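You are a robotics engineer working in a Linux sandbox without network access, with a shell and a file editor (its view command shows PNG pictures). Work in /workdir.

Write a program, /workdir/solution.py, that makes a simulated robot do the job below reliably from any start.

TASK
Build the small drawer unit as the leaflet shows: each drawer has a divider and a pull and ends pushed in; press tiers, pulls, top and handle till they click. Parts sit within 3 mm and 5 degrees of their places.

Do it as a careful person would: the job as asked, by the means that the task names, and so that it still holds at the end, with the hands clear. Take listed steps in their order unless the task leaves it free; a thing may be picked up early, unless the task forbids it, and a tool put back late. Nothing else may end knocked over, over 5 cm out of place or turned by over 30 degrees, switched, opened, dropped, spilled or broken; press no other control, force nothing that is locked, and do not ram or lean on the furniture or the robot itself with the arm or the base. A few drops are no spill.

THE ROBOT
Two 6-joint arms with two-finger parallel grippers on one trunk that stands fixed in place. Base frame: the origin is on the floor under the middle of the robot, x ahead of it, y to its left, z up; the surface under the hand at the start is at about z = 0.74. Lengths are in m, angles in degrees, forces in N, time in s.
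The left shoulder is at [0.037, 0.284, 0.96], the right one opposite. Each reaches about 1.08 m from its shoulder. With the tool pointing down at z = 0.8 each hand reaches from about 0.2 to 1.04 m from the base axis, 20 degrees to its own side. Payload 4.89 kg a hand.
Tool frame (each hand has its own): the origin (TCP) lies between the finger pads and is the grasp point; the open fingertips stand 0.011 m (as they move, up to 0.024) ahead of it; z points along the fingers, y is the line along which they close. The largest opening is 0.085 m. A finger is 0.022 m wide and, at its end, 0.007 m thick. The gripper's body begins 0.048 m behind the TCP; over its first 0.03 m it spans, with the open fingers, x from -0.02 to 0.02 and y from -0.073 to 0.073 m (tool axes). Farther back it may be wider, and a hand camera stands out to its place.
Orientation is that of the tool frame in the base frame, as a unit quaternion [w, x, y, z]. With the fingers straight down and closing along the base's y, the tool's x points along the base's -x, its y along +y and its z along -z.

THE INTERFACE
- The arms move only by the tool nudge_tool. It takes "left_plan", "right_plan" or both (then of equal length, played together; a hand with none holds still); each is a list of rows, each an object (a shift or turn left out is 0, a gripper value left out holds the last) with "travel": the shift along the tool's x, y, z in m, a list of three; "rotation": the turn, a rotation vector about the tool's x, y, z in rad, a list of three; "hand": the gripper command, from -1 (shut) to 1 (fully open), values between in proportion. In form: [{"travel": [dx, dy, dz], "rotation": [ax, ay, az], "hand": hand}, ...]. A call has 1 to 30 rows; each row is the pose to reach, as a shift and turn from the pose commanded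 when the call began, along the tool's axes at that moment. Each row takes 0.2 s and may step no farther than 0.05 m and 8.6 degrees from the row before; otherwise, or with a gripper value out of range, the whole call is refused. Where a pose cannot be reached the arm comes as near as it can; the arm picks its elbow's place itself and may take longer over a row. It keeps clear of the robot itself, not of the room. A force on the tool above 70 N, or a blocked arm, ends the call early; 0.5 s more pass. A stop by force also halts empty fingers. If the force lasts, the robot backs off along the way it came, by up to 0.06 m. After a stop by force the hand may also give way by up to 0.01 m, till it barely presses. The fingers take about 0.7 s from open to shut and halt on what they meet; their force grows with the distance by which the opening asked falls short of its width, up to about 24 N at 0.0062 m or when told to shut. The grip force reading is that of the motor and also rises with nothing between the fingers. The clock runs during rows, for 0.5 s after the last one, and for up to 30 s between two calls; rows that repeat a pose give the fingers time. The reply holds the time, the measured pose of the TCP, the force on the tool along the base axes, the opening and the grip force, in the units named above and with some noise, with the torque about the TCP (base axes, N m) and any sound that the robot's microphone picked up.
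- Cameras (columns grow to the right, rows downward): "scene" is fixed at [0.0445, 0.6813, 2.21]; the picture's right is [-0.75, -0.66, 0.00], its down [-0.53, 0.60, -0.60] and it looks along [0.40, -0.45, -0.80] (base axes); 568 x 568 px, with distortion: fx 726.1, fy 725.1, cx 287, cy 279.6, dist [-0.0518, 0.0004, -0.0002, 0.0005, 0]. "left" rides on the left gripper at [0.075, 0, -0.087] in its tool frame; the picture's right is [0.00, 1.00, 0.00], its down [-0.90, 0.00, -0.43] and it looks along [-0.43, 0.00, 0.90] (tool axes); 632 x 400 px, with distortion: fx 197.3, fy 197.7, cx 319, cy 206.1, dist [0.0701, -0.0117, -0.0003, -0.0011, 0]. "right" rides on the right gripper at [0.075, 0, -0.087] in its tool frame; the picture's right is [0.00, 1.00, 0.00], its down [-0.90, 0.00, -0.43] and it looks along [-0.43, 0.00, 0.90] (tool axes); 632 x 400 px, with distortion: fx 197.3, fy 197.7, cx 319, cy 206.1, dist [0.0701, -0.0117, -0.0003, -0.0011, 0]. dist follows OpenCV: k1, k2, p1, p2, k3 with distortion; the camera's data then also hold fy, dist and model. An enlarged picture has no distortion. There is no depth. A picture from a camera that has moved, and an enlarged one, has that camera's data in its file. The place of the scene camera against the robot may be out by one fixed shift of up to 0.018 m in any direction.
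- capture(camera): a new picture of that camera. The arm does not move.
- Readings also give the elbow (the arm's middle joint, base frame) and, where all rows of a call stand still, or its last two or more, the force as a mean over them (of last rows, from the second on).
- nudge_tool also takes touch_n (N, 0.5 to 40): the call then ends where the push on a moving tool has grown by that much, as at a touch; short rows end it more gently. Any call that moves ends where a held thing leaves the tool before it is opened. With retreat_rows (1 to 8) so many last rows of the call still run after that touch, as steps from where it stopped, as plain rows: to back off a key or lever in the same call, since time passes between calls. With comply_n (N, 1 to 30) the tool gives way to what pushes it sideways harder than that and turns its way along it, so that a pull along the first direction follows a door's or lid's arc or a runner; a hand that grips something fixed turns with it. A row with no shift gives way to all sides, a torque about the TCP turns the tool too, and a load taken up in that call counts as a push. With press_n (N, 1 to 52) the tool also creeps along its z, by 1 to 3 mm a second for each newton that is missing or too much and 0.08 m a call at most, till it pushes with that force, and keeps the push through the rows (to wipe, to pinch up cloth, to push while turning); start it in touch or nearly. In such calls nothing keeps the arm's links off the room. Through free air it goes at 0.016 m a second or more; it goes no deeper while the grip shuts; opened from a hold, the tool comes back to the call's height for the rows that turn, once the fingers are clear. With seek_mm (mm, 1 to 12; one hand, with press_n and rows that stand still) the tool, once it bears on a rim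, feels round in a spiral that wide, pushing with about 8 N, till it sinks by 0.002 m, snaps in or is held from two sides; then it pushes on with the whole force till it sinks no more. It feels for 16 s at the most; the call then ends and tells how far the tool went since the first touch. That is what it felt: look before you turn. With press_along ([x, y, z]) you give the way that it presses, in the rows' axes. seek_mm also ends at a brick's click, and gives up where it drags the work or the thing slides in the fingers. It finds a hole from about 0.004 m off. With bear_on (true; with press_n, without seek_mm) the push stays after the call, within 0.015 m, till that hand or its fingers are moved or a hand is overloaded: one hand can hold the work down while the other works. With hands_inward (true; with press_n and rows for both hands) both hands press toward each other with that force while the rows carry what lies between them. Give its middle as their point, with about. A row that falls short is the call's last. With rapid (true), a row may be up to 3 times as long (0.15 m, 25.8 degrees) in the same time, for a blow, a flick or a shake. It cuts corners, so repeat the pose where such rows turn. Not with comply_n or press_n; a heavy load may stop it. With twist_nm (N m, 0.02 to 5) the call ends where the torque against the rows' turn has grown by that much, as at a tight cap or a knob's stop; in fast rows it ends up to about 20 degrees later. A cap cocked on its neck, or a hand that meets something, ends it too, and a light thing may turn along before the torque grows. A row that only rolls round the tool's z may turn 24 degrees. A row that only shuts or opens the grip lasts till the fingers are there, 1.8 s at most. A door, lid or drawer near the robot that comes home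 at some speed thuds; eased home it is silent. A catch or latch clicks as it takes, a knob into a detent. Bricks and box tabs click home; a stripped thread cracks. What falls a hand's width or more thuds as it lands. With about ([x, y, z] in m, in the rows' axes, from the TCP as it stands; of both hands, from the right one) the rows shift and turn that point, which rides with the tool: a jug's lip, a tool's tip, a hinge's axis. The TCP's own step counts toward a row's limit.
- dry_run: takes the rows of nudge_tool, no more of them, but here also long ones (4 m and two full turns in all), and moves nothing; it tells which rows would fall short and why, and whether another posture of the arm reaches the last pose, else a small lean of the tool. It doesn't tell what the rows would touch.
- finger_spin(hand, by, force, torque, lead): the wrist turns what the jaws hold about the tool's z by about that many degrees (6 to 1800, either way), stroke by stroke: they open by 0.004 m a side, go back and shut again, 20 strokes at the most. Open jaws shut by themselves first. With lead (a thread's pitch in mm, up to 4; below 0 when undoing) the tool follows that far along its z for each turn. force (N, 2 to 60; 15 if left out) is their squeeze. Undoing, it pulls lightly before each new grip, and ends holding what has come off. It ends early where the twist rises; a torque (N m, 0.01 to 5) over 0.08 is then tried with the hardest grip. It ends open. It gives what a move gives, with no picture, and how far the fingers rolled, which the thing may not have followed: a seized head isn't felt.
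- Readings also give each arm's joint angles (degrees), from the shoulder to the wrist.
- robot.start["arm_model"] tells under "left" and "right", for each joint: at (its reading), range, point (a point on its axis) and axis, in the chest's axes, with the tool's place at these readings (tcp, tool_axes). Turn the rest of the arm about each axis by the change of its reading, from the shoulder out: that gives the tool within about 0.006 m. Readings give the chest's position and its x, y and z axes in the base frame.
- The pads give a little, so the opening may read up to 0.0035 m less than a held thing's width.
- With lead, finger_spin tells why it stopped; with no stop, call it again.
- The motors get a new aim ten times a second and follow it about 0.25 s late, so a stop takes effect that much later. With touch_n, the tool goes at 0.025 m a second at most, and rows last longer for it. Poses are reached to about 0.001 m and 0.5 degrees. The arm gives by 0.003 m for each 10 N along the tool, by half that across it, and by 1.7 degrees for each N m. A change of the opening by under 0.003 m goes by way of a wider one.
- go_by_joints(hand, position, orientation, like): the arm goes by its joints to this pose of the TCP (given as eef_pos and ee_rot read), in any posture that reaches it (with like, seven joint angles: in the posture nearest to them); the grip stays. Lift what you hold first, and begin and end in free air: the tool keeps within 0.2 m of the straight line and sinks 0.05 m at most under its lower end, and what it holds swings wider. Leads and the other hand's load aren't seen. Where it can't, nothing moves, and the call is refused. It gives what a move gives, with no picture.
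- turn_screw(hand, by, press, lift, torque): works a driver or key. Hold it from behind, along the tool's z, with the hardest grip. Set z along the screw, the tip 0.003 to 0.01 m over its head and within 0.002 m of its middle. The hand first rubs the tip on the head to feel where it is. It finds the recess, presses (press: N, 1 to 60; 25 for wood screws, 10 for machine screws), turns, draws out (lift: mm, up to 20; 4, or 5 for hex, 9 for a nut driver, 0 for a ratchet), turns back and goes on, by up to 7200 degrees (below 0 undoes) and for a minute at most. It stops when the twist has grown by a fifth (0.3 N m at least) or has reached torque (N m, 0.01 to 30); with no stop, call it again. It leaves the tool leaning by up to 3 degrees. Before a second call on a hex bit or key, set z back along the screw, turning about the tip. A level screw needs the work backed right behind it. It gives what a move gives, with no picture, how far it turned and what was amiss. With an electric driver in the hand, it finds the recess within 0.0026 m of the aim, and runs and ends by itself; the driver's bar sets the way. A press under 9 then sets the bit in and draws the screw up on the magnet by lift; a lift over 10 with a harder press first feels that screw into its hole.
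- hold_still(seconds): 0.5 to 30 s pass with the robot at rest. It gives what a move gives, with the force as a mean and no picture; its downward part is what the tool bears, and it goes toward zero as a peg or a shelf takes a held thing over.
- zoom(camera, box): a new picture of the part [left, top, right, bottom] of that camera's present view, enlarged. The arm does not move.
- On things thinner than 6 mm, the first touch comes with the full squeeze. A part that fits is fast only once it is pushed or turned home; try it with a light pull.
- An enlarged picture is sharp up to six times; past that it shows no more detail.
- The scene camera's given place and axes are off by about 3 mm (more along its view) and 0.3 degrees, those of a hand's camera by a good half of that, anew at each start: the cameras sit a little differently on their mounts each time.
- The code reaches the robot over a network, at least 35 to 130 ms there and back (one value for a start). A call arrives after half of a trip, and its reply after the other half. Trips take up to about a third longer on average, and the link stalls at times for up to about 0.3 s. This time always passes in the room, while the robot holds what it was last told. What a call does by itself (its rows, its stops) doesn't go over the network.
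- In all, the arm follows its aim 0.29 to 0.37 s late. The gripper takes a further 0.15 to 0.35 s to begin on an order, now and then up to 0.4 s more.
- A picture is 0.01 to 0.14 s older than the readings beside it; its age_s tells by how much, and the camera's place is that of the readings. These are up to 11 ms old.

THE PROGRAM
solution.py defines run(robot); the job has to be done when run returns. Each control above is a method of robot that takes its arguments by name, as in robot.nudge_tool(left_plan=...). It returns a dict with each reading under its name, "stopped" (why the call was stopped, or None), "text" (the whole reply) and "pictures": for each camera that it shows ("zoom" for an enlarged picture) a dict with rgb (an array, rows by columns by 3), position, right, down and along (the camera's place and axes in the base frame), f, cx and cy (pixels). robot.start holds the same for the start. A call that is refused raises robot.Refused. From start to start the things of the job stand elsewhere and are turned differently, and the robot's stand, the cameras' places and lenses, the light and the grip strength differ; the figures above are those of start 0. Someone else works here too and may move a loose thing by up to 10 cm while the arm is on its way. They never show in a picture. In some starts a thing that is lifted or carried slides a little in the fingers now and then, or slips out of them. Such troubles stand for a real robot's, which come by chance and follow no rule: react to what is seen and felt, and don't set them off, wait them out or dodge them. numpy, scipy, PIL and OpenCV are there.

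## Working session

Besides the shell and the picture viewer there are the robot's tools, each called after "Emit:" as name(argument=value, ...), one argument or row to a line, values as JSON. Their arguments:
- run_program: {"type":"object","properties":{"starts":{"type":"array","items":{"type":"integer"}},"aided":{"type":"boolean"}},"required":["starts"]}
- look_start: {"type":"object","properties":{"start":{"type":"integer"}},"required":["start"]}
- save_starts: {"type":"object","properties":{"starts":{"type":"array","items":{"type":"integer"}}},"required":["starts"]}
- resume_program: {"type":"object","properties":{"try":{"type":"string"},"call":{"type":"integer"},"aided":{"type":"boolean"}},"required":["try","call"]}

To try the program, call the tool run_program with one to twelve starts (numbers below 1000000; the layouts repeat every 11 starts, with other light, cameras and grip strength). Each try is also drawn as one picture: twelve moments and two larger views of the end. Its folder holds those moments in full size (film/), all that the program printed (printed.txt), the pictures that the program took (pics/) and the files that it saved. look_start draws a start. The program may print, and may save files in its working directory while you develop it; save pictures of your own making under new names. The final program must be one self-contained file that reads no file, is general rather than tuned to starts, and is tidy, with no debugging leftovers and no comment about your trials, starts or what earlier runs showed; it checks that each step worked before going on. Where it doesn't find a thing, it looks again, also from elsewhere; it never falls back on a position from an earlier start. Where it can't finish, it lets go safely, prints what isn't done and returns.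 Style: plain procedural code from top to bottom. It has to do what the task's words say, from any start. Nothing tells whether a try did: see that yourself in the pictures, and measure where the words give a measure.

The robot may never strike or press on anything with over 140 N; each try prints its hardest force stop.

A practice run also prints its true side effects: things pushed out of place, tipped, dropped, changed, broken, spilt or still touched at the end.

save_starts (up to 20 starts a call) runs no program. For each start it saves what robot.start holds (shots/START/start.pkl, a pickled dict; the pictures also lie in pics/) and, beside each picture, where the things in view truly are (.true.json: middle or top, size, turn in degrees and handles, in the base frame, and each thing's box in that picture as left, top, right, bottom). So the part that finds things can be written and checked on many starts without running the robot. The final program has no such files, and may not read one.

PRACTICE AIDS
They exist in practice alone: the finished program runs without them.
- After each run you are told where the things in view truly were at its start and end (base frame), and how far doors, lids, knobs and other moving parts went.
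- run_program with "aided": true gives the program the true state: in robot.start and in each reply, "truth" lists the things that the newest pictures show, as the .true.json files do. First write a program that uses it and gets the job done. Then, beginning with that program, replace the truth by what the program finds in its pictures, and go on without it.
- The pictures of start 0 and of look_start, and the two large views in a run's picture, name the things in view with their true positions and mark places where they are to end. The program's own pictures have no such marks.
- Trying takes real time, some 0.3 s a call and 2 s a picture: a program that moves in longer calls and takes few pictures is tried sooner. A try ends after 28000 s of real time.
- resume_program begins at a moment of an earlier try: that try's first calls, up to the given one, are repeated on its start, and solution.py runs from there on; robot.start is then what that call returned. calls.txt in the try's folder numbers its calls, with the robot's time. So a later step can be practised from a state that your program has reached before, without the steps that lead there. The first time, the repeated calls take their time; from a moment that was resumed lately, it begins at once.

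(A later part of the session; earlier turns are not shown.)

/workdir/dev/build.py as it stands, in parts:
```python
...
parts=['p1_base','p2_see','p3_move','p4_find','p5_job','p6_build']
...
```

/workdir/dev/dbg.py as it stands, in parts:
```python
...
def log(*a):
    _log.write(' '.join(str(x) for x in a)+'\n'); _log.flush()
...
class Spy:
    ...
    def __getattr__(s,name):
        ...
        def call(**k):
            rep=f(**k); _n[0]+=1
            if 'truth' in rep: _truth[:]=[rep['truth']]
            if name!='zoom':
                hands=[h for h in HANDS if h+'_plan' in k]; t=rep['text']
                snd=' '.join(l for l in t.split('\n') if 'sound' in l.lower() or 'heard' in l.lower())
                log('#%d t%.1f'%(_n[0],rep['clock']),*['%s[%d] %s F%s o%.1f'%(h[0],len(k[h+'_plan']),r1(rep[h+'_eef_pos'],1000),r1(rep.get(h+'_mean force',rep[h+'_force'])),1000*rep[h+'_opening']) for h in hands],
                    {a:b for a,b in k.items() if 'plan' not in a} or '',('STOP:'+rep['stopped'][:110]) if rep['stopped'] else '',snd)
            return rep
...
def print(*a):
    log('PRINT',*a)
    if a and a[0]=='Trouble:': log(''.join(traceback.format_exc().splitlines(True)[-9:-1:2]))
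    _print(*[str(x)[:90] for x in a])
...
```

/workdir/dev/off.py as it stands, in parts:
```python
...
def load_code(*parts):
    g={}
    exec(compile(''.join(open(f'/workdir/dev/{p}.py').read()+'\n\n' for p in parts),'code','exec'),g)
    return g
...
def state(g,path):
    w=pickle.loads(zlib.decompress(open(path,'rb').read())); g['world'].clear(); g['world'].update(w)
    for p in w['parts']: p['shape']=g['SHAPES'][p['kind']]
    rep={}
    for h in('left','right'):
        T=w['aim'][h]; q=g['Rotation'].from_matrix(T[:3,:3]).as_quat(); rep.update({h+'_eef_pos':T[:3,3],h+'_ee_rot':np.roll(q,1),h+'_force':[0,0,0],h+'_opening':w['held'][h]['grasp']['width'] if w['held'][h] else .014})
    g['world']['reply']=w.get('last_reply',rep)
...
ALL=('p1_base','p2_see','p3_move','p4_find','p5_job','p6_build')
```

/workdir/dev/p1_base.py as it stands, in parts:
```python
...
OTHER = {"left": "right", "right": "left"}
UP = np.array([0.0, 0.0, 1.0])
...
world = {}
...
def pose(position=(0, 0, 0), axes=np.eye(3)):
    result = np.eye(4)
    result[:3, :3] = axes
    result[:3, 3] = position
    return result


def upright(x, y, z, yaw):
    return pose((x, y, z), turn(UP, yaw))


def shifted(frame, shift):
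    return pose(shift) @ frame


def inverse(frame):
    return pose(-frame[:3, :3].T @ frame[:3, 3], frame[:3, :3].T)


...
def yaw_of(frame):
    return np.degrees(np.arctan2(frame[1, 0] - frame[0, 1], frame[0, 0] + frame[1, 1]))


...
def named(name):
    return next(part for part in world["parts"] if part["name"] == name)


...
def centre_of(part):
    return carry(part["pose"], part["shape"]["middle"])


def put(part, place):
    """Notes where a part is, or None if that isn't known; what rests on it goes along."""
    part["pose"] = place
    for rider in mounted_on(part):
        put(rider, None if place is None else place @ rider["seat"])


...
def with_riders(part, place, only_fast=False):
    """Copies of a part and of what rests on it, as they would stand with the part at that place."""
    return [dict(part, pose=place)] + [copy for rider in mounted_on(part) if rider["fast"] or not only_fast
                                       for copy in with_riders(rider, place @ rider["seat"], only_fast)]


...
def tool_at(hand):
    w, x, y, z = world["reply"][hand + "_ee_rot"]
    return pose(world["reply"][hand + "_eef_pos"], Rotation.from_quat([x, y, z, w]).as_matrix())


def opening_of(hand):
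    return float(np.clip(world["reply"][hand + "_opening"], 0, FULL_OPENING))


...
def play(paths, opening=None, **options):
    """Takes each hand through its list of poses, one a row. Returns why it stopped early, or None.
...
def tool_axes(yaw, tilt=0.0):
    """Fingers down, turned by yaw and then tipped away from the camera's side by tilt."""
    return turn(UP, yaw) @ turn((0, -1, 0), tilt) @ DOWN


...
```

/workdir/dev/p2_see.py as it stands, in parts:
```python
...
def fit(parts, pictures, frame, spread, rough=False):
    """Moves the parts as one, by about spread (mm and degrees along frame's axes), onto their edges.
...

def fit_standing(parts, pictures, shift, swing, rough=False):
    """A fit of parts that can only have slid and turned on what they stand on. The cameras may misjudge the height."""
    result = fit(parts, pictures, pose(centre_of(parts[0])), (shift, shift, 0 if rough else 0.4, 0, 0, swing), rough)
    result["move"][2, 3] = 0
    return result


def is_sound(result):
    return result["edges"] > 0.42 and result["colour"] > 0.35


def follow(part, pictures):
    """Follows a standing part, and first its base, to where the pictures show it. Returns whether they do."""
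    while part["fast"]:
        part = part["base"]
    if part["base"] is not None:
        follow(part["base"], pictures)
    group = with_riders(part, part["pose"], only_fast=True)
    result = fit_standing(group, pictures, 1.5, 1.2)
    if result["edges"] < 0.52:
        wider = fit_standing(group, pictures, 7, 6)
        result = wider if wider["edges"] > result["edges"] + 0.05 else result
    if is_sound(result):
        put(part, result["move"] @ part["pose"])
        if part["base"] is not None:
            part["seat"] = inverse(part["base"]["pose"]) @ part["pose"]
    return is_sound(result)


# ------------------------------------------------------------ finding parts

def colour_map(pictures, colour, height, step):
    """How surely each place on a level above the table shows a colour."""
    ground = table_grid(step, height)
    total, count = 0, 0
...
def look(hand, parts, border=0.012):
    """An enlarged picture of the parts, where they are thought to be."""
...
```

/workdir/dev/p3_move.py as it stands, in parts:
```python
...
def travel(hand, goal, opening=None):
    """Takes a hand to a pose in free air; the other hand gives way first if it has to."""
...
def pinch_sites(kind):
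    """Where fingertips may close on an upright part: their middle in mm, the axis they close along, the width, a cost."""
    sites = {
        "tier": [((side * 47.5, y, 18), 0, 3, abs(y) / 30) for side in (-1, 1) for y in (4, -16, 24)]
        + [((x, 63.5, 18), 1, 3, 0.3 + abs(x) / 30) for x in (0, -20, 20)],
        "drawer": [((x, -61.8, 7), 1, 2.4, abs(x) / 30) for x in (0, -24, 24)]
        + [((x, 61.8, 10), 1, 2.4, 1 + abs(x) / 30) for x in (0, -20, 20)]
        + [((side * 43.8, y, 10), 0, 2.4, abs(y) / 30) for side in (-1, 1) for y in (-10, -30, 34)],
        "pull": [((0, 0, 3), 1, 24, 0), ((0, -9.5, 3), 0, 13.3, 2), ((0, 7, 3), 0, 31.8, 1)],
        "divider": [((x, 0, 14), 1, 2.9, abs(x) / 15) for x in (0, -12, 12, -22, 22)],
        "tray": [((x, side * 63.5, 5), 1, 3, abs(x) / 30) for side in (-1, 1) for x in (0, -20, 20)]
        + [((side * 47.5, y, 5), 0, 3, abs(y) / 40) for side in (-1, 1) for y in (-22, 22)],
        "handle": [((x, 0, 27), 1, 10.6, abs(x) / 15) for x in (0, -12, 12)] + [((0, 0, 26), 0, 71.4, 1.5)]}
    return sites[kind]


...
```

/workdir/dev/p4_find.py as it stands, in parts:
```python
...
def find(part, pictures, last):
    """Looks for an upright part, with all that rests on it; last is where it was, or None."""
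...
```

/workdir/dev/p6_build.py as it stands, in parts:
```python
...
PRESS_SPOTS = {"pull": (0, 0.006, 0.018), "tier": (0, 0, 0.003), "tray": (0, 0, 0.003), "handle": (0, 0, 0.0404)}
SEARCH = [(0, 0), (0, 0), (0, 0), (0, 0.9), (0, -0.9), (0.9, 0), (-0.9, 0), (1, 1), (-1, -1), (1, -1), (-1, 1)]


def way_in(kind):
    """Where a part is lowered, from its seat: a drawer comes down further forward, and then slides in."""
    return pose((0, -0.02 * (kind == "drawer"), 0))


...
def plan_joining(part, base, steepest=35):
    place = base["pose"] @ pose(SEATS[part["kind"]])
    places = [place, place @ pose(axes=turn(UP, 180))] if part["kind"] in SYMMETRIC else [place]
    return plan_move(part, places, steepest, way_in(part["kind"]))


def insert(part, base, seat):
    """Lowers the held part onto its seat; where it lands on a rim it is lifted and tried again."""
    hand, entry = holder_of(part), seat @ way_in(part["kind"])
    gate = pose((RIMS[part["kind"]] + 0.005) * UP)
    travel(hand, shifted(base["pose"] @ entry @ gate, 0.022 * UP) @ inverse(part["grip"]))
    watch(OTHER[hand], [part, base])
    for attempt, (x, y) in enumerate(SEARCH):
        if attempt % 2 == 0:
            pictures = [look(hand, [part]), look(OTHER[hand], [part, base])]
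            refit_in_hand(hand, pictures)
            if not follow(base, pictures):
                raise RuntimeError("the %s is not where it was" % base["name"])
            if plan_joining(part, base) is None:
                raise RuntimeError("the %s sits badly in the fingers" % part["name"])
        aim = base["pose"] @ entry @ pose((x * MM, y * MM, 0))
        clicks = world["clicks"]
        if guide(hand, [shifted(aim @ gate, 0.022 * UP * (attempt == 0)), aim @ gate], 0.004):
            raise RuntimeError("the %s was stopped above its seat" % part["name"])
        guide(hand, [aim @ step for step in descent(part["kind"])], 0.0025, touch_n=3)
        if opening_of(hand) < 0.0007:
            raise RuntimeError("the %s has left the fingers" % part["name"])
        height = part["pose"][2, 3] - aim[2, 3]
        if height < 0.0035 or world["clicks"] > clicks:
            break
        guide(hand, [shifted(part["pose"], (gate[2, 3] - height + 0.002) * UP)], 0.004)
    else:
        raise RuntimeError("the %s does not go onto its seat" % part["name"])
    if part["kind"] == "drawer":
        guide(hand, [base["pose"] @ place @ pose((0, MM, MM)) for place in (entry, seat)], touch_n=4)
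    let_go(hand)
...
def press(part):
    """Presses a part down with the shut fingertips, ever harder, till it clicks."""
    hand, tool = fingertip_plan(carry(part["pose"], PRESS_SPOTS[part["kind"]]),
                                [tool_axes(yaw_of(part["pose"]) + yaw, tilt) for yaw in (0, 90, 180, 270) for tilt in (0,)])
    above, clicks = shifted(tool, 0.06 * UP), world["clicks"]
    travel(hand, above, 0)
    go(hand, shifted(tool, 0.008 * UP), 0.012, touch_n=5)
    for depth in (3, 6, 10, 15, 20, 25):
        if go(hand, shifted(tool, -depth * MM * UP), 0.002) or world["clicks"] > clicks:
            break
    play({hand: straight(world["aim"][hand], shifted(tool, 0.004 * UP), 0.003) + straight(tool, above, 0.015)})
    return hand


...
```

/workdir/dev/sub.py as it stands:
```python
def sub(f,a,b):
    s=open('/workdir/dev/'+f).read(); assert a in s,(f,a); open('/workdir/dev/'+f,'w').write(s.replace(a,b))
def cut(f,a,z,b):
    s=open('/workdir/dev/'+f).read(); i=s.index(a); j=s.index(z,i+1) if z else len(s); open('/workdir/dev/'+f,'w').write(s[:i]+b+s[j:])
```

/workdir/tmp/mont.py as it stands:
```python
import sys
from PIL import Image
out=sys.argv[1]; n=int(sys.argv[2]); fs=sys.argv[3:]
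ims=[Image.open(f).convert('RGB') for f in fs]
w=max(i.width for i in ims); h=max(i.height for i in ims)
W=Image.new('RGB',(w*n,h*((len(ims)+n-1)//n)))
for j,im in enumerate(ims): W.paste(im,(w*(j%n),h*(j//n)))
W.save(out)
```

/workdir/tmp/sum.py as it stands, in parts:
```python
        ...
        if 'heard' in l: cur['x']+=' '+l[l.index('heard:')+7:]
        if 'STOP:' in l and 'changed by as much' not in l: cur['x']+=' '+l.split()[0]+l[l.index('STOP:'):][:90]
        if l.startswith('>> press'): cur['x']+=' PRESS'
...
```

```bash
cd /workdir; cat > tmp/seek.py <<'E'
import sys,re,ast,glob
for d in sorted(glob.glob('runs/%s*'%sys.argv[1])):
  L=open(d+'/log.txt').read().split('\n'); print(d); name=''
  for i,l in enumerate(L):
    if l.startswith('>> pick_up'): a=ast.literal_eval(l[11:]); name=a[0]+' t%d'%a[3]
    if l.startswith('SEEK'):
        m=re.search(r'since the first touch: (\[[^\]]*\])',l); t0=float(re.search(r' t([\d.]+)',L[i-3])[1]); t1=float(re.search(r' t([\d.]+)',L[i-1])[1])
        nxt=next((x for x in L[i:] if x.startswith(('<< refit','<< inspect'))),'')
        print(name,L[i-1].split()[0],'dt%.0f'%(t1-t0),'before',ast.literal_eval(L[i-2][9:])[:3],'went',m and [round(1000*v,1) for v in ast.literal_eval(m[1])],re.search(r'F\[.*?\]',L[i-1])[0],L[i-1].partition('hand): ')[2][:22],L[i-1].partition('heard:')[2],'h',ast.literal_eval(L[i+1][4:])[2],'|',nxt[3:8],nxt[nxt.find('['):][:40])
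E
python tmp/seek.py 020
```

```text
runs/020_start11
pull 2 t5 #75 dt3 before [-0.3, 0.3, 20.3] went [0.5, -0.5, -17.5] F[-0.6, 0.1, 4.0] it sank and bears agai  snap h 0.3 | inspe [-0.6, -0.1, 0.8, -0.22, -0.24, -0.79])
divider 2 t0 #93 dt7 before [-0.6, -0.2, 35.4] went [-1.7, 2.4, -32.4] F[-0.4, 0.2, 5.0] it sank and bears agai  h 0.6 | inspe [0.1, 0.1, -0.4, -0.06, 0.12, 0.0])
purple tier t0 #110 dt4 before [-0.7, -0.3, 8.7] went [2.0, 1.2, -5.8] F[-0.6, 0.2, 5.3] it sank and bears agai  snap h 0.5 | inspe [0.2, -0.1, 0.4, -0.02, -0.09, -0.11])
pull 1 t0 #145 dt3 before [0.6, 0.1, 22.9] went [0.8, 0.8, -8.0] F[-0.6, -0.3, 4.8] it sank and bears agai  h 12.7 | refit [-0.3, 0.3, 1.1, -0.5, -1.17, -0.12]
divider 3 t0 #167 dt18 before [0.4, 0.2, 35.0] went [0.1, 0.1, -1.0] F[-0.2, 0.2, 7.8]   h 31.5 | refit [1.6, 0.1, 1.9, -1.16, -0.29, -0.15]
yellow tier t25 #188 dt2 before [0.0, 0.5, 7.8] went [0.2, 0.1, -0.5] F[-0.2, 0.6, 3.4] it sank and bears agai  snap h 0.8 | inspe [1.3, -0.4, 1.3, 0.01, 0.04, -0.11])
pull 3 t20 #223 dt17 before [0.5, 0.2, 13.5] went [-0.5, 0.0, -0.3] F[0.0, -0.2, 7.9]   pop h 10.8 | refit [-0.9, 0.6, 1.3, 1.35, 1.57, 0.55]
pull 3 t20 #229 dt3 before [1.4, -0.3, 21.0] went [0.5, 0.2, -9.8] F[-0.7, -0.3, 5.4] it sank and bears agai  snap h 8.6 | refit [-1.0, 0.1, 0.1, 0.12, 0.12, 0.48]
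pull 3 t0 #262 dt3 before [0.0, -0.2, 20.9] went [-0.5, 0.1, -0.8] F[-0.3, 0.1, 3.1] it sank and bears agai  snap h 0.8 | inspe [-0.2, -0.5, 1.4, -0.31, 0.19, -1.04])
divider 1 t0 #280 dt8 before [0.2, 0.2, 38.5] went [1.9, 0.9, -33.0] F[-0.0, 0.4, 5.5] it sank and bears agai  h 2.9 | inspe [-0.3, 1.4, 1.9, 2.2, 0.1, -0.02])
top tray t0 #297 dt5 before [-0.3, -0.0, 8.3] went [-2.1, -1.9, -6.0] F[-0.9, 0.2, 6.0] it sank and bears agai  pop, snap h 0.2 | inspe [-0.5, 0.1, 0.6, -0.04, 0.09, -0.06])
handle t0 #315 dt5 before [-0.3, 0.1, 17.1] went [-0.9, -3.1, -8.7] F[0.0, -0.5, 6.4] it sank and bears agai  h 6.3 | refit [-0.8, 0.2, -2.3, 0.3, 4.16, 0.21]
handle t0 #321 dt3 before [-0.5, -0.7, 13.9] went [0.4, -1.4, -7.5] F[-1.4, 0.2, 4.5] it sank and bears agai  h 3.7 | refit [-1.5, 0.2, -1.4, 0.26, 0.53, -0.47]
handle t0 #327 dt5 before [0.2, 1.0, 12.3] went [-2.9, -2.3, -8.8] F[-0.4, 0.1, 6.5] it sank and bears agai  snap h 1.4 | inspe [2.6, -0.5, 2.5, -0.68, -0.99, 0.42])
runs/020_start13
pull 1 t0 #63 dt3 before [-0.1, -0.3, 20.0] went [0.2, 0.3, -0.7] F[-0.5, -0.4, 3.4] it sank and bears agai  snap h 0.6 | inspe [-0.1, -0.4, 0.0, -0.47, -0.44, 0.2])
divider 1 t0 #81 dt4 before [0.7, 0.3, 38.2] went [0.5, 0.6, -7.3] F[0.0, 1.2, 6.0] it sank and bears agai  h 28.4 | refit [2.3, -0.0, -2.9, -0.21, -4.82, 0.09]
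divider 1 t0 #87 dt17 before [-0.8, -0.2, 38.9] went [1.0, -3.4, -20.0] F[-0.1, -0.1, 6.8] it sank and bears agai  h 16.3 | refit [-7.3, 0.0, -5.7, 0.13, 16.64, 0.12]
divider 1 t0 #93 dt6 before [0.1, 0.1, 36.1] went [-1.5, -1.1, -32.0] F[-0.1, 0.1, 4.8] it sank and bears agai  h 2.1 | inspe [0.7, 0.2, -0.1, 0.04, -0.6, -0.27])
pull 2 t0 #151 dt4 before [0.6, 0.7, 12.3] went [0.9, 0.1, -9.5] F[-0.6, -0.3, 6.1] it sank and bears agai  snap h 0.5 | inspe [-0.9, -0.2, 0.9, -0.52, -0.36, -0.96])
divider 2 t5 #169 dt6 before [0.9, -0.0, 36.7] went [0.5, 0.5, -14.9] F[0.0, 1.4, 5.9] it sank and bears agai  h 19.8 | refit [2.0, -0.1, -1.6, -0.17, -10.02, 0.09]
divider 2 t5 #175 dt7 before [0.2, 0.1, 36.9] went [-0.9, -1.6, -12.3] F[-0.5, -0.9, 6.3] it sank and bears agai  h 22.8 | refit [-0.6, 0.0, -3.2, 0.27, -3.58, 0.22]
divider 2 t5 #181 dt6 before [1.1, 0.7, 36.5] went [-1.2, 0.4, -32.6] F[0.0, 0.5, 4.0] it sank and bears agai  h 1.2 | inspe [-0.3, -0.1, 2.0, -1.09, -0.14, -0.47])
divider 3 t10 #261 dt7 before [0.1, -0.2, 37.3] went [-1.5, 2.7, -15.9] F[-0.1, 0.1, 5.6] it sank and bears agai  h 18.9 | refit [-2.0, -0.3, -1.4, -0.27, 7.41, 0.4]
divider 3 t10 #267 dt5 before [1.1, -0.3, 37.5] went [0.6, 1.9, -12.5] F[0.2, 1.4, 5.7] it sank and bears agai  h 22.8 | refit [-5.3, -0.1, -1.3, 0.5, 15.59, 0.43]
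divider 3 t10 #273 dt17 before [0.7, 0.5, 35.6] went [0.2, -2.4, -15.7] F[-0.2, 0.2, 6.9]   h 17.1 | refit [-13.4, -0.5, -1.7, -0.08, 34.74, 0.56]
divider 3 t10 #279 dt9 before [2.3, -2.8, 26.9] went [0.3, -2.6, -7.9] F[-0.1, 0.3, 7.0] it sank and bears agai  h 16.7 | refit [-16.5, -0.3, -1.1, 0.12, 42.64, 0.44]
divider 3 t10 #285 dt19 before [5.3, -2.5, 40.0] went [0.6, 0.2, -4.7] F[-0.2, 0.0, 7.0]   h 19.7 | refit [-18.1, -0.2, -0.2, 0.47, 47.88, 0.46]
divider 3 t10 #291 dt17 before [10.6, -4.4, 24.2] went None F[-0.3, 0.5, 7.6]   h 20.0 | refit [-19.2, -0.1, -0.1, 0.57, 50.68, 0.43]
divider 3 t10 #297 dt18 before [9.8, -7.7, 35.6] went None F[-0.3, 0.1, 7.5]   h 18.5 |  
```

```bash
cd /workdir; grep "== state" runs/020_start11/log.txt | awk '{printf "%s:%s ", $4, $NF}'; echo; awk '/== state 211/{p=1} /== state 234/{p=0} p' runs/020_start11/log.txt | cut -c1-170 | grep -v SEEK
```

```text
grey:128 grey:187 drawer:226 pull:281 divider:334 purple:409 drawer:471 pull:534 divider:598 yellow:711 drawer:764 pull:838 recover:964 pull:1015 divider:1084 top:1153 handle:1222 
== state 211 pull real 838
>> advance pull
>> pick_up ('pull 3', 'right', 'tilt', 20, 'w', 24.0, [8.0, -0.0, 29.0], 2.2)
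#212 t485.1 r[19] [1006.1, -224.7, 832.3] F[0.1, -0.1, -0.1] o34.7   
  fit72 pull 3 ['r'] e0.41 c0.74 [208] [0.7, 0.6, 0.3, 0.0, 0.0, 0.32]
  fit73 pull 3 ['r'] e0.73 c0.88 [346] [1.3, 3.3, -0.2, 0.0, 0.0, 0.58]
#214 t488.9 r[14] [1007.5, -221.6, 768.6] F[-0.4, -0.1, -0.6] o34.7 {'touch_n': 5}  
#215 t490.2 r[1] [1007.5, -221.7, 768.7] F[-0.1, -0.3, 0.4] o24.1   
#216 t492.7 r[9] [1006.7, -221.9, 833.3] F[0.0, 0.0, -0.3] o24.1   
#217 t497.2 r[18] [668.3, -19.3, 919.6] F[-0.5, -0.3, 0.1] o24.1   
#218 t499.9 l[7] [703.6, 122.5, 1024.1] F[0.7, 0.2, -0.3] o14.1   
  fit74 pull 3 ['r', 'l'] e0.56 c0.71 [221, 201] [0.1, 0.1, 0.4, 1.58, 0.18, 1.63]
<< refit_in_hand [0.1, 0.5, 0.4, 1.58, 0.18, 1.63]
  fit75 grey tier+purple tier+yellow tier ['r', 'l'] e0.65 c0.88 [39, 529] [0.7, -0.8, -0.4, 0.0, 0.0, 0.17]
  fit76 drawer 2 ['r', 'l'] e0.43 c0.81 [25, 293] [-0.2, 0.3, 0.7, 0.0, 0.0, -0.32]
  fit77 drawer 2 ['r', 'l'] e0.39 c0.74 [31, 257] [-0.2, -1.7, 0.9, 0.0, 0.0, -0.11]
#221 t503.5 r[8] [668.6, -22.4, 899.7] F[-0.7, 0.2, 0.6] o24.1   
<< guide [0.7, -0.3, 0.1, -0.02, -0.15, -0.06]
#222 t505.6 r[11] [669.1, -22.2, 888.1] F[-0.4, -1.1, 1.5] o24.1 {'touch_n': 3} STOP:stopped in row 8 (right hand): the force on the tool changed by as much as was asked;
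<< guide [0.5, 0.2, 13.5, -0.02, -0.15, -0.06]
#223 t522.9 r[2] [668.6, -22.2, 887.4] F[0.0, -0.2, 7.9] o24.1 {'press_n': 8, 'seek_mm': 4, 'press_along': [0.3428537117466926, -0.01654824570181937, 0.9392430398494885]}
REL [2.4, -2.1, 10.8, 0.26, 0.04, 0.63]
#224 t524.6 r[5] [667.8, -22.9, 897.1] F[-0.6, 0.3, 0.3] o24.1   
<< guide [0.7, -0.8, -4.5, -0.01, -0.02, -0.08]
  fit78 pull 3 ['r', 'l'] e0.60 c0.75 [280, 198] [-0.7, 0.2, 0.8, -0.25, 1.4, -1.06]
<< refit_in_hand [-0.9, 0.6, 1.3, 1.35, 1.57, 0.55]
  fit79 grey tier+purple tier+yellow tier ['r', 'l'] e0.66 c0.92 [6, 555] [2.9, 3.0, -0.6, 0.0, 0.0, 0.18]
  fit80 drawer 2 ['r', 'l'] e0.44 c0.76 [30, 190] [-2.3, -1.6, 0.0, 0.0, 0.0, -0.2]
  fit81 drawer 2 ['r', 'l'] e0.35 c0.94 [14, 161] [-5.3, -5.0, 0.6, 0.0, 0.0, 0.24]
#227 t527.6 r[4] [672.6, -18.8, 896.8] F[0.2, 0.1, 0.1] o24.1   
<< guide [1.2, -0.2, -3.2, 0.27, -0.06, 0.04]
#228 t528.8 r[10] [672.5, -19.0, 896.0] F[-0.1, 0.1, 1.9] o24.1 {'touch_n': 3} STOP:stopped in row 3 (right hand): the force on the tool changed by as much as was asked; 
<< guide [1.4, -0.3, 21.0, 0.27, -0.06, 0.04]
#229 t532.2 r[2] [673.1, -18.7, 885.5] F[-0.7, -0.3, 5.4] o24.1 {'press_n': 8, 'seek_mm': 4, 'press_along': [0.36661245139607657, -0.013886835280154441, 0.930270103941463
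REL [-1.1, 1.6, 8.6, -0.07, 0.26, 0.01]
#230 t533.0 r[1] [673.0, -18.7, 885.5] F[-0.1, -0.1, 2.5] o24.1   
#231 t534.3 r[1] [672.9, -18.6, 884.7] F[0.1, 0.1, 0.9] o34.8   
#232 t535.8 r[4] [672.8, -18.8, 911.4] F[-0.3, -0.4, 0.0] o34.8   
  fit82 grey tier+purple tier+yellow tier ['r', 'l'] e0.64 c0.92 [12, 567] [0.0, 0.0, -0.3, 0.0, 0.0, -0.01]
  fit83 drawer 2 ['r', 'l'] e0.43 c0.75 [16, 266] [-4.5, -1.2, 1.0, 0.0, 0.0, 0.05]
  fit84 drawer 2 ['r', 'l'] e0.51 c0.76 [63, 250] [-4.7, 1.3, 1.1, 0.0, 0.0, 0.19]
  fit85 pull 3 ['r', 'l'] e0.26 c0.56 [134, 112] [-0.2, 0.2, 1.1, -0.21, 2.07, -0.23]
  fit86 pull 3 ['r', 'l'] e0.29 c0.37 [169, 115] [0.0, -0.5, 1.5, -0.49, -2.34, -0.27]
PRINT Trouble: the pull 3 is not seen on its seat
    return join(plans[0][1], base, plans[0][0])
    distance, angle = inspect(part, base, seat, hand)
  File "solution.py", line 1618, in g
  File "solution.py", line 1382, in inspect
```

```bash
cd /workdir; python tmp/mont.py tmp/a.png 1 runs/020_start11/fit076.jpg runs/020_start11/fit084.jpg
```

```text
(no output)
```

View /workdir/tmp/a.png

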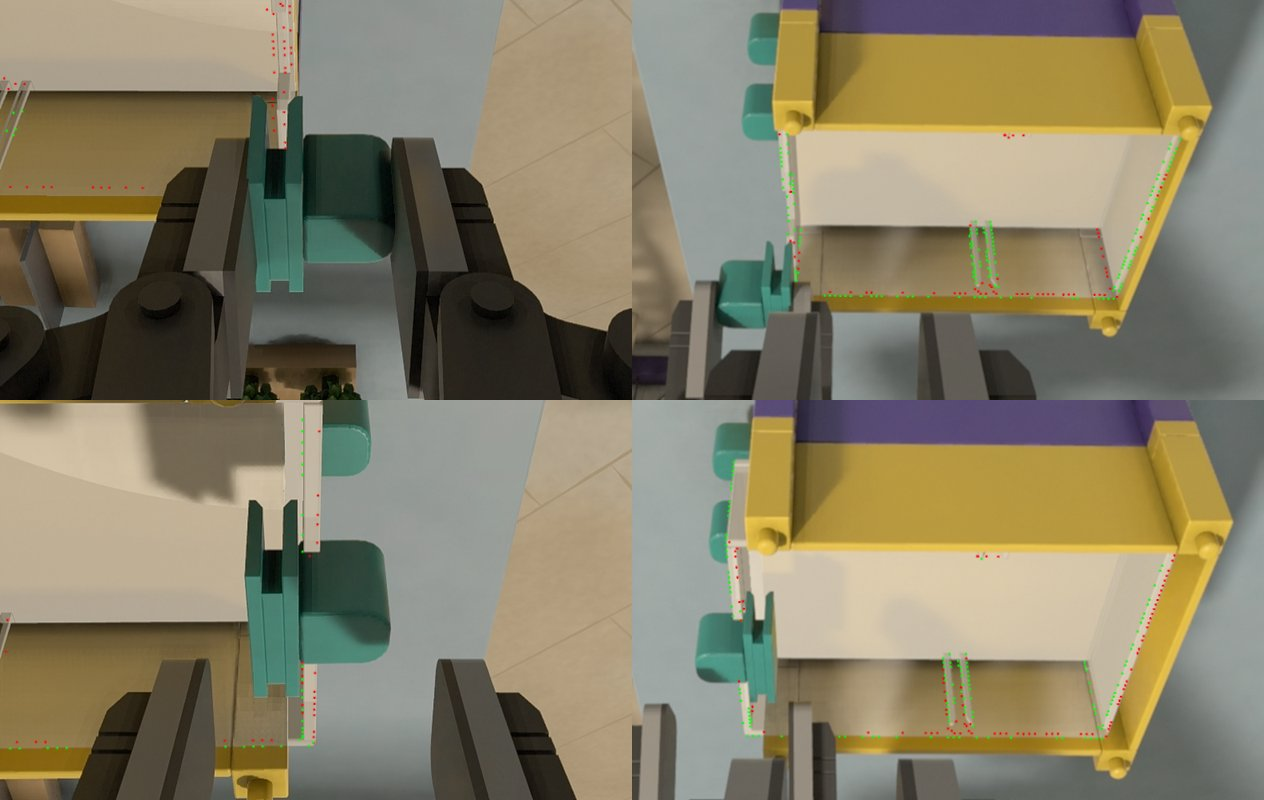

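```bash
cd /workdir; cat > tmp/ed.py <<'E'
import sys; sys.path.insert(0,'dev')
from sub import *
cut('p2_see.py','def fit_standing','# ------------------------------------------------------------ finding parts','''def fit_standing(parts, pictures, shift, swing, rough=False):
    """A fit of parts that can only have slid and turned on what they stand on. The cameras may misjudge the height."""
    frame = upright(*centre_of(parts[0]), yaw_of(parts[0]["pose"]))
    result = fit(parts, pictures, frame, (*np.broadcast_to(shift, 2), 0 if rough else 0.4, 0, 0, swing), rough)
    result["move"][2, 3] = 0
    return result


def is_sound(result, least=0.42):
    return result["edges"] > least and result["colour"] > 0.35


def follow(part, pictures):
    """Follows a standing part, and first its base, to where the pictures show it. Returns whether they do."""
    while part["fast"]:
        part = part["base"]
    if part["base"] is not None:
        follow(part["base"], pictures)
    running = part["kind"] == "drawer" and part["placed"]
    near, far = (((0.4, 1.5), 0.2), ((0.4, 8), 0.2)) if running else ((1.5, 1.2), (7, 6))
    group = with_riders(part, part["base"]["pose"] @ pose(part["seat"][:3, 3] * (0, 1, 1)) if running else part["pose"], True)
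    result = fit_standing(group, pictures, *near)
    if result["edges"] < 0.52:
        wider = fit_standing(group, pictures, *far)
        result = wider if wider["edges"] > result["edges"] + 0.04 else result
    if not is_sound(result, 0.3 if running else 0.42):
        return False
    put(part, result["move"] @ group[0]["pose"])
    if part["base"] is not None:
        part["seat"] = inverse(part["base"]["pose"]) @ part["pose"]
    return True


''')
sub('p3_move.py','''"handle": [((x, 0, 27), 1, 10.6, abs(x) / 15) for x in (0, -12, 12)] + [((0, 0, 26), 0, 71.4, 1.5)]}''',
 '''"handle": [((0, 0, 19), 0, 71.4, 0)] + [((x, 0, 27), 1, 10.6, 3 + abs(x) / 15) for x in (0, -12, 12)]}''')
cut('p6_build.py','SEARCH =','def way_in','''SEARCH = [(0, 0), (0, 0), (0, 1), (0, -1), (1, 0), (-1, 0), (0, 1.9), (0, -1.9), (1, 1), (-1, -1), (1, -1), (-1, 1)]


''')
sub('p6_build.py','''pictures = [look(hand, [part]), look(OTHER[hand], [part, base])]
            refit''','''pictures = [look(hand, [part], 0.03 if part["kind"] == "pull" else 0.015), look(OTHER[hand], [part, base])]
            refit''')
sub('p6_build.py','''        if opening_of(hand) < 0.0007:
            raise RuntimeError("the %s has left the fingers" % part["name"])
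        height''','''        if attempt and stiff and part["pose"][2, 3] - aim[2, 3] > 0.0035 and world["clicks"] == clicks:
            play({hand: [world["aim"][hand]] * 2}, press_n=8, seek_mm=4, press_along=(-UP @ tool_at(hand)[:3, :3]).tolist())
        if opening_of(hand) < 0.0007:
            raise RuntimeError("the %s has left the fingers" % part["name"])
        height''')
sub('p6_build.py','''    travel(hand, shifted(base["pose"] @ entry @ gate''','''    stiff = part["kind"] in ("tier", "tray") or part["grasp"]["width"] > 0.05
    travel(hand, shifted(base["pose"] @ entry @ gate''')
sub('p6_build.py','''where it lands on a rim it is lifted and tried again."""''','''where it lands on a rim it is lifted and tried again.

    Parts that sit stiffly in the fingers also feel for their holes; the others would only twist.
    """''')
sub('p6_build.py','''    pictures = [look(hand, [part]), look(OTHER[hand], [part, base])]
    follow(base''','''    pictures = [look(hand, [part], 0.03 if part["kind"] == "pull" else 0.015), look(OTHER[hand], [part, base])]
    follow(base''')
sub('p6_build.py','''[tool_axes(yaw_of(part["pose"]) + yaw, tilt) for yaw in (0, 90, 180, 270) for tilt in (0,)]''','''[tool_axes(yaw_of(part["pose"]) + yaw) for yaw in (0, 90, 180, 270)]''')
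sub('dbg.py',"""{a:b for a,b in k.items() if 'plan' not in a}""","""{a:b for a,b in k.items() if 'plan' not in a and a!='press_along'}""")
sub('../tmp/sum.py',"""        if 'STOP:' in l and 'changed by as much' not in l:""","""        if 'seek_mm' in l: cur['x']+=' SEEK'
        elif 'STOP:' in l and 'changed by as much' not in l:""")
E
python tmp/ed.py; python dev/build.py full; python tmp/ev.py runs/018_start1 | cut -c1-40|head -4; python - <<'E'
import sys; sys.path.insert(0,'/workdir/dev')
from off import *
g=load_code(*ALL); globals().update(g)
import time
for d in('018_start1','018_start5','020_start11'):
    fs=sorted(glob.glob(f'/workdir/runs/{d}/state*.pkl')); state(g,fs[-1]); t=time.time(); p=plan_joining(named('handle'),named('top tray')); print(p['hand'],p['grasp']['width'],p['grasp']['tilt'],p['cost'],time.time()-t)
E
```

```text
drawer 3     n1  a [-0.8 -1.1  0.3] | al
pull 2       n1  a [-1.1 -0.2  0. ] | al
divider 1    n3  a [-1.1  0.9 -0.1] | al
purple tier  n1  a [ 0.3 -0.4 -0.2] | al
left 0.0714 10 0.8704008765758097 0.30189037322998047
left 0.0714 5 0.6970050459910081 0.05032658576965332
left 0.0714 5 0.4257465563389012 0.051466941833496094
```

Emit:
run_program(
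  starts=[14,15,17,18,19,20],
)

```text
start 14: the program ran to its end; ended at 769 s after 358 calls; force stops 0; side effects: none; picture: runs/021_start14/film.png
truly, at the start (base frame, m): grey tier middle [0.873, -0.079, 0.765], turned -99.0 degrees; frosted drawer middle [0.692, -0.123, 0.758], turned 155.0 degrees; drawer divider middle [0.822, 0.212, 0.761], turned -89.0 degrees; frosted drawer middle [0.879, -0.437, 0.758], turned 74.0 degrees; drawer divider middle [0.857, 0.213, 0.761], turned -89.0 degrees; frosted drawer middle [0.855, -0.293, 0.758], turned 87.0 degrees; drawer divider middle [0.892, 0.213, 0.761], turned -89.0 degrees; purple tier middle [0.71, 0.241, 0.765], turned 5.0 degrees; yellow tier middle [0.671, 0.056, 0.765], turned -15.0 degrees; top tray middle [0.852, 0.082, 0.748], turned 92.0 degrees; carry handle middle [0.929, 0.214, 0.767], turned -89.0 degrees; drawer pull middle [0.703, -0.417, 0.749], turned -56.0 degrees; drawer pull middle [0.726, -0.344, 0.749], turned -167.0 degrees; drawer pull middle [0.991, -0.318, 0.749], turned -114.0 degrees; boxwood sprig middle [0.667, 0.387, 0.771], turned -90.0 degrees; boxwood sprig middle [0.721, 0.387, 0.771], turned -90.0 degrees
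truly, at the end (base frame, m): grey tier middle [0.713, 0.033, 0.765], turned -90.0 degrees; frosted drawer middle [0.712, 0.032, 0.761], turned -90.0 degrees; drawer divider middle [0.724, 0.032, 0.761], turned -90.0 degrees; frosted drawer middle [0.712, 0.033, 0.849], turned -90.0 degrees; drawer divider middle [0.723, 0.032, 0.805], turned -90.0 degrees; frosted drawer middle [0.712, 0.032, 0.805], turned -90.0 degrees; drawer divider middle [0.724, 0.033, 0.849], turned -90.0 degrees; purple tier middle [0.713, 0.033, 0.809], turned -90.0 degrees; yellow tier middle [0.713, 0.033, 0.853], turned -90.0 degrees; top tray middle [0.713, 0.033, 0.881], turned 90.0 degrees; carry handle middle [0.713, 0.033, 0.897], turned -90.0 degrees; drawer pull middle [0.642, 0.032, 0.814], turned -90.0 degrees; drawer pull middle [0.642, 0.031, 0.77], turned -90.0 degrees; drawer pull middle [0.642, 0.033, 0.859], turned -89.0 degrees; boxwood sprig middle [0.667, 0.387, 0.771], turned -90.0 degrees; yellow grass sprig middle [0.667, 0.453, 0.771], turned -90.0 degrees
Done.

start 15: the program ran to its end; ended at 1079 s after 543 calls; force stops 0; side effects: tier divider3 is still touched; picture: runs/021_start15/film.png
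truly, at the start (base frame, m): grey tier middle [0.915, -0.143, 0.765], turned -105.0 degrees; frosted drawer middle [0.705, -0.256, 0.758], turned -28.0 degrees; drawer divider middle [0.867, 0.235, 0.761], turned -105.0 degrees; frosted drawer middle [0.777, -0.422, 0.758], turned -6.0 degrees; drawer divider middle [0.901, 0.226, 0.761], turned -105.0 degrees; frosted drawer middle [0.915, -0.284, 0.758], turned -86.0 degrees; drawer divider middle [0.935, 0.217, 0.761], turned -105.0 degrees; purple tier middle [0.698, 0.131, 0.765], turned -22.0 degrees; yellow tier middle [0.692, -0.075, 0.765], turned 39.0 degrees; top tray middle [0.895, 0.028, 0.748], turned 173.0 degrees; carry handle middle [0.981, 0.22, 0.776], turned -136.0 degrees; drawer pull middle [1.066, -0.31, 0.749], turned -92.0 degrees; drawer pull middle [0.898, -0.397, 0.749], turned 56.0 degrees; drawer pull middle [0.664, -0.466, 0.749], turned -36.0 degrees; yellow grass sprig middle [0.667, 0.453, 0.771], turned -90.0 degrees; thumb nut middle [0.667, 0.62, 0.75], turned 180.0 degrees
truly, at the end (base frame, m): grey tier middle [0.748, -0.039, 0.765], turned -86.0 degrees; frosted drawer middle [0.747, -0.039, 0.805], turned -86.0 degrees; frosted drawer middle [0.747, -0.04, 0.849], turned -86.0 degrees; frosted drawer middle [0.746, -0.039, 0.761], turned -86.0 degrees; drawer divider middle [0.622, 0.399, 1.029], turned 180.0 degrees; purple tier middle [0.748, -0.039, 0.809], turned -86.0 degrees; yellow tier middle [0.748, -0.039, 0.853], turned -86.0 degrees; top tray middle [0.895, 0.028, 0.748], turned 173.0 degrees; carry handle middle [0.981, 0.22, 0.776], turned -136.0 degrees; drawer pull middle [0.677, -0.045, 0.859], turned -86.0 degrees; drawer pull middle [0.677,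 -0.044, 0.814], turned -87.0 degrees; drawer pull middle [0.677, -0.044, 0.77], turned -87.0 degrees; boxwood sprig middle [0.667, 0.387, 0.771], turned -90.0 degrees; yellow grass sprig middle [0.667, 0.453, 0.771], turned -90.0 degrees; boxwood sprig middle [0.721, 0.387, 0.771], turned -90.0 degrees; purple flower sprig middle [0.721, 0.453, 0.771], turned -90.0 degrees
Trouble: the left hand was stopped on its way: stopped in row 8 (left hand): the held thing left th
Trouble: the left hand could not give way
Trouble: the divider 1 does not go onto its seat
Trouble: the divider 3 does not go onto its seat
Trouble: the divider 3 does not go onto its seat
Trouble: the divider 3 does not go onto its seat
Not done: divider, top tray, handle

start 17: the program ran to its end; ended at 771 s after 365 calls; force stops 0; side effects: none; picture: runs/021_start17/film.png
truly, at the start (base frame, m): grey tier middle [0.883, -0.127, 0.765], turned -99.0 degrees; frosted drawer middle [0.708, -0.289, 0.758], turned -81.0 degrees; drawer divider middle [0.838, 0.203, 0.761], turned -80.0 degrees; frosted drawer middle [0.851, -0.435, 0.758], turned 81.0 degrees; drawer divider middle [0.873, 0.209, 0.761], turned -80.0 degrees; frosted drawer middle [0.923, -0.285, 0.758], turned -93.0 degrees; drawer divider middle [0.907, 0.215, 0.761], turned -80.0 degrees; purple tier middle [0.715, 0.07, 0.765], turned 73.0 degrees; yellow tier middle [0.702, -0.115, 0.765], turned 61.0 degrees; top tray middle [0.953, 0.031, 0.748], turned -95.0 degrees; carry handle middle [0.944, 0.221, 0.767], turned -80.0 degrees; drawer pull middle [0.996, -0.368, 0.749], turned 169.0 degrees; drawer pull middle [0.722, -0.445, 0.749], turned -28.0 degrees; drawer pull middle [0.661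, -0.384, 0.749], turned 141.0 degrees; boxwood sprig middle [0.667, 0.387, 0.771], turned -90.0 degrees
truly, at the end (base frame, m): grey tier middle [0.743, 0.039, 0.765], turned -90.0 degrees; frosted drawer middle [0.741, 0.04, 0.805], turned -90.0 degrees; drawer divider middle [0.753, 0.039, 0.761], turned -90.0 degrees; frosted drawer middle [0.741, 0.039, 0.849], turned -90.0 degrees; drawer divider middle [0.753, 0.039, 0.805], turned -90.0 degrees; frosted drawer middle [0.741, 0.039, 0.761], turned -90.0 degrees; drawer divider middle [0.753, 0.039, 0.849], turned -90.0 degrees; purple tier middle [0.743, 0.039, 0.809], turned -90.0 degrees; yellow tier middle [0.743, 0.039, 0.853], turned -90.0 degrees; top tray middle [0.743, 0.039, 0.881], turned -90.0 degrees; carry handle middle [0.743, 0.039, 0.897], turned -90.0 degrees; drawer pull middle [0.671, 0.039, 0.859], turned -89.0 degrees; drawer pull middle [0.671, 0.039, 0.77], turned -90.0 degrees; drawer pull middle [0.671, 0.039, 0.814], turned -89.0 degrees; boxwood sprig middle [0.667, 0.387, 0.771], turned -90.0 degrees; yellow grass sprig middle [0.667, 0.453, 0.771], turned -90.0 degrees
Done.

start 18: the program ran to its end; ended at 643 s after 295 calls; force stops 0; side effects: none; picture: runs/021_start18/film.png
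truly, at the start (base frame, m): grey tier middle [0.868, -0.141, 0.765], turned -90.0 degrees; frosted drawer middle [0.702, -0.116, 0.758], turned 92.0 degrees; drawer divider middle [0.866, 0.197, 0.761], turned -75.0 degrees; frosted drawer middle [0.699, -0.423, 0.758], turned -100.0 degrees; drawer divider middle [0.9, 0.206, 0.761], turned -75.0 degrees; frosted drawer middle [0.872, -0.3, 0.758], turned 84.0 degrees; drawer divider middle [0.934, 0.215, 0.761], turned -75.0 degrees; purple tier middle [0.709, 0.198, 0.765], turned -94.0 degrees; yellow tier middle [0.728, 0.04, 0.765], turned -86.0 degrees; top tray middle [0.908, 0.035, 0.748], turned 32.0 degrees; carry handle middle [0.969, 0.225, 0.767], turned -75.0 degrees; drawer pull middle [0.921, -0.388, 0.749], turned -170.0 degrees; drawer pull middle [0.715, -0.331, 0.749], turned -167.0 degrees; drawer pull middle [1.001, -0.216, 0.749], turned -104.0 degrees
truly, at the end (base frame, m): grey tier middle [0.749, 0.009, 0.765], turned -88.0 degrees; frosted drawer middle [0.748, 0.01, 0.805], turned -89.0 degrees; frosted drawer middle [0.748, 0.01, 0.761], turned -88.0 degrees; frosted drawer middle [0.747, 0.009, 0.849], turned -89.0 degrees; purple tier middle [0.749, 0.009, 0.809], turned -89.0 degrees; yellow tier middle [0.749, 0.009, 0.853], turned -89.0 degrees; top tray middle [0.749, 0.009, 0.881], turned 92.0 degrees; carry handle middle [0.749, 0.009, 0.897], turned -88.0 degrees; drawer pull middle [0.678, 0.008, 0.77], turned -89.0 degrees; drawer pull middle [0.678, 0.008, 0.859], turned -89.0 degrees; drawer pull middle [0.678, 0.008, 0.814], turned -88.0 degrees; boxwood sprig middle [0.667, 0.387, 0.771], turned -90.0 degrees; yellow grass sprig middle [0.667, 0.453, 0.771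], turned -90.0 degrees; boxwood sprig middle [0.721, 0.387, 0.771], turned -90.0 degrees; purple flower sprig middle [0.721, 0.453, 0.771], turned -90.0 degrees; yellow grass sprig middle [0.775, 0.387, 0.771], turned -90.0 degrees
Done.

start 19: the program ran to its end; ended at 1080 s after 551 calls; force stops 0; side effects: tier divider2 is still touched; picture: runs/021_start19/film.png
truly, at the start (base frame, m): grey tier middle [0.896, -0.17, 0.765], turned -91.0 degrees; frosted drawer middle [0.737, -0.243, 0.758], turned 80.0 degrees; drawer divider middle [0.865, 0.135, 0.761], turned -99.0 degrees; frosted drawer middle [0.713, -0.485, 0.758], turned 174.0 degrees; drawer divider middle [0.9, 0.13, 0.761], turned -99.0 degrees; frosted drawer middle [0.952, -0.324, 0.758], turned 8.0 degrees; drawer divider middle [0.934, 0.124, 0.761], turned -99.0 degrees; purple tier middle [0.742, 0.206, 0.765], turned 113.0 degrees; yellow tier middle [0.754, -0.026, 0.765], turned 80.0 degrees; top tray middle [1.015, -0.015, 0.748], turned -5.0 degrees; carry handle middle [0.971, 0.119, 0.767], turned -99.0 degrees; drawer pull middle [0.875, -0.47, 0.749], turned 69.0 degrees; drawer pull middle [0.886, -0.524, 0.749], turned -125.0 degrees; drawer pull middle [0.85, -0.368, 0.749], turned 53.0 degrees; boxwood sprig middle [0.717, 0.337, 0.771], turned -90.0 degrees
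truly, at the end (base frame, m): grey tier middle [0.804, -0.006, 0.765], turned -84.0 degrees; frosted drawer middle [0.802, -0.007, 0.805], turned -84.0 degrees; drawer divider middle [0.812, -0.006, 0.761], turned -84.0 degrees; frosted drawer middle [0.8, -0.007, 0.761], turned -84.0 degrees; drawer divider middle [0.603, 0.4, 1.036], turned 0.0 degrees; frosted drawer middle [0.952, -0.324, 0.758], turned 8.0 degrees; drawer divider middle [0.935, 0.125, 0.761], turned -98.0 degrees; purple tier middle [0.804, -0.006, 0.809], turned -84.0 degrees; yellow tier middle [0.99, -0.463, 0.765], turned 90.0 degrees; top tray middle [1.015, -0.015, 0.748], turned -5.0 degrees; carry handle middle [0.971, 0.119, 0.767], turned -98.0 degrees; drawer pull middle [0.875, -0.47, 0.749], turned 69.0 degrees; drawer pull middle [0.731, -0.014, 0.77], turned -84.0 degrees; drawer pull middle [0.733, -0.014, 0.814], turned -84.0 degrees; yellow grass sprig middle [0.717, 0.403, 0.771], turned -90.0 degrees; boxwood sprig middle [0.717, 0.337, 0.771], turned -90.0 degrees
Trouble: the divider 2 does not go onto its seat
Trouble: the divider 2 does not go onto its seat
Trouble: the divider 2 does not go onto its seat
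Trouble: the divider 2 does not go onto its seat
Trouble: the divider 2 does not go onto its seat
Trouble: the divider 2 does not go onto its seat
Not done: divider, yellow tier, drawer, pull, divider, top tray, handle

start 20: the program ran to its end; ended at 955 s after 387 calls; force stops 0; side effects: none; picture: runs/021_start20/film.png
truly, at the start (base frame, m): grey tier middle [0.873, -0.124, 0.765], turned -85.0 degrees; frosted drawer middle [0.668, -0.256, 0.758], turned 174.0 degrees; drawer divider middle [0.81, 0.227, 0.761], turned -79.0 degrees; frosted drawer middle [0.775, -0.413, 0.758], turned -114.0 degrees; drawer divider middle [0.844, 0.233, 0.761], turned -79.0 degrees; frosted drawer middle [0.947, -0.266, 0.758], turned -93.0 degrees; drawer divider middle [0.879, 0.24, 0.761], turned -79.0 degrees; purple tier middle [0.678, 0.179, 0.765], turned 26.0 degrees; yellow tier middle [0.688, -0.097, 0.765], turned 4.0 degrees; top tray middle [0.867, 0.05, 0.748], turned -151.0 degrees; carry handle middle [0.924, 0.238, 0.776], turned -100.0 degrees; drawer pull middle [1.123, -0.372, 0.749], turned 34.0 degrees; drawer pull middle [0.972, -0.399, 0.749], turned 47.0 degrees; drawer pull middle [0.844, -0.3, 0.749], turned -72.0 degrees; boxwood sprig middle [0.667, 0.387, 0.771], turned -90.0 degrees; boxwood sprig middle [0.721, 0.387, 0.771], turned -90.0 degrees
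truly, at the end (base frame, m): grey tier middle [0.735, -0.042, 0.765], turned -90.0 degrees; frosted drawer middle [0.733, -0.042, 0.849], turned -90.0 degrees; drawer divider middle [0.746, -0.042, 0.761], turned -90.0 degrees; frosted drawer middle [0.733, -0.042, 0.805], turned -90.0 degrees; drawer divider middle [0.746, -0.042, 0.805], turned -90.0 degrees; frosted drawer middle [0.734, -0.041, 0.761], turned -90.0 degrees; drawer divider middle [0.746, -0.042, 0.849], turned -90.0 degrees; purple tier middle [0.735, -0.042, 0.809], turned -90.0 degrees; yellow tier middle [0.735, -0.042, 0.853], turned -90.0 degrees; top tray middle [0.735, -0.042, 0.88], turned -90.0 degrees; carry handle middle [0.735, -0.042, 0.897], turned -89.0 degrees; drawer pull middle [0.664, -0.043, 0.858], turned -90.0 degrees; drawer pull middle [0.664, -0.043, 0.814], turned -90.0 degrees; drawer pull middle [0.664, -0.042, 0.77], turned -90.0 degrees; boxwood sprig middle [0.667, 0.387, 0.771], turned -90.0 degrees; yellow grass sprig middle [0.667, 0.453, 0.771], turned -90.0 degrees
Trouble: the drawer 2 is not where it was
Trouble: the hand could not draw back from the top tray
Done.
```

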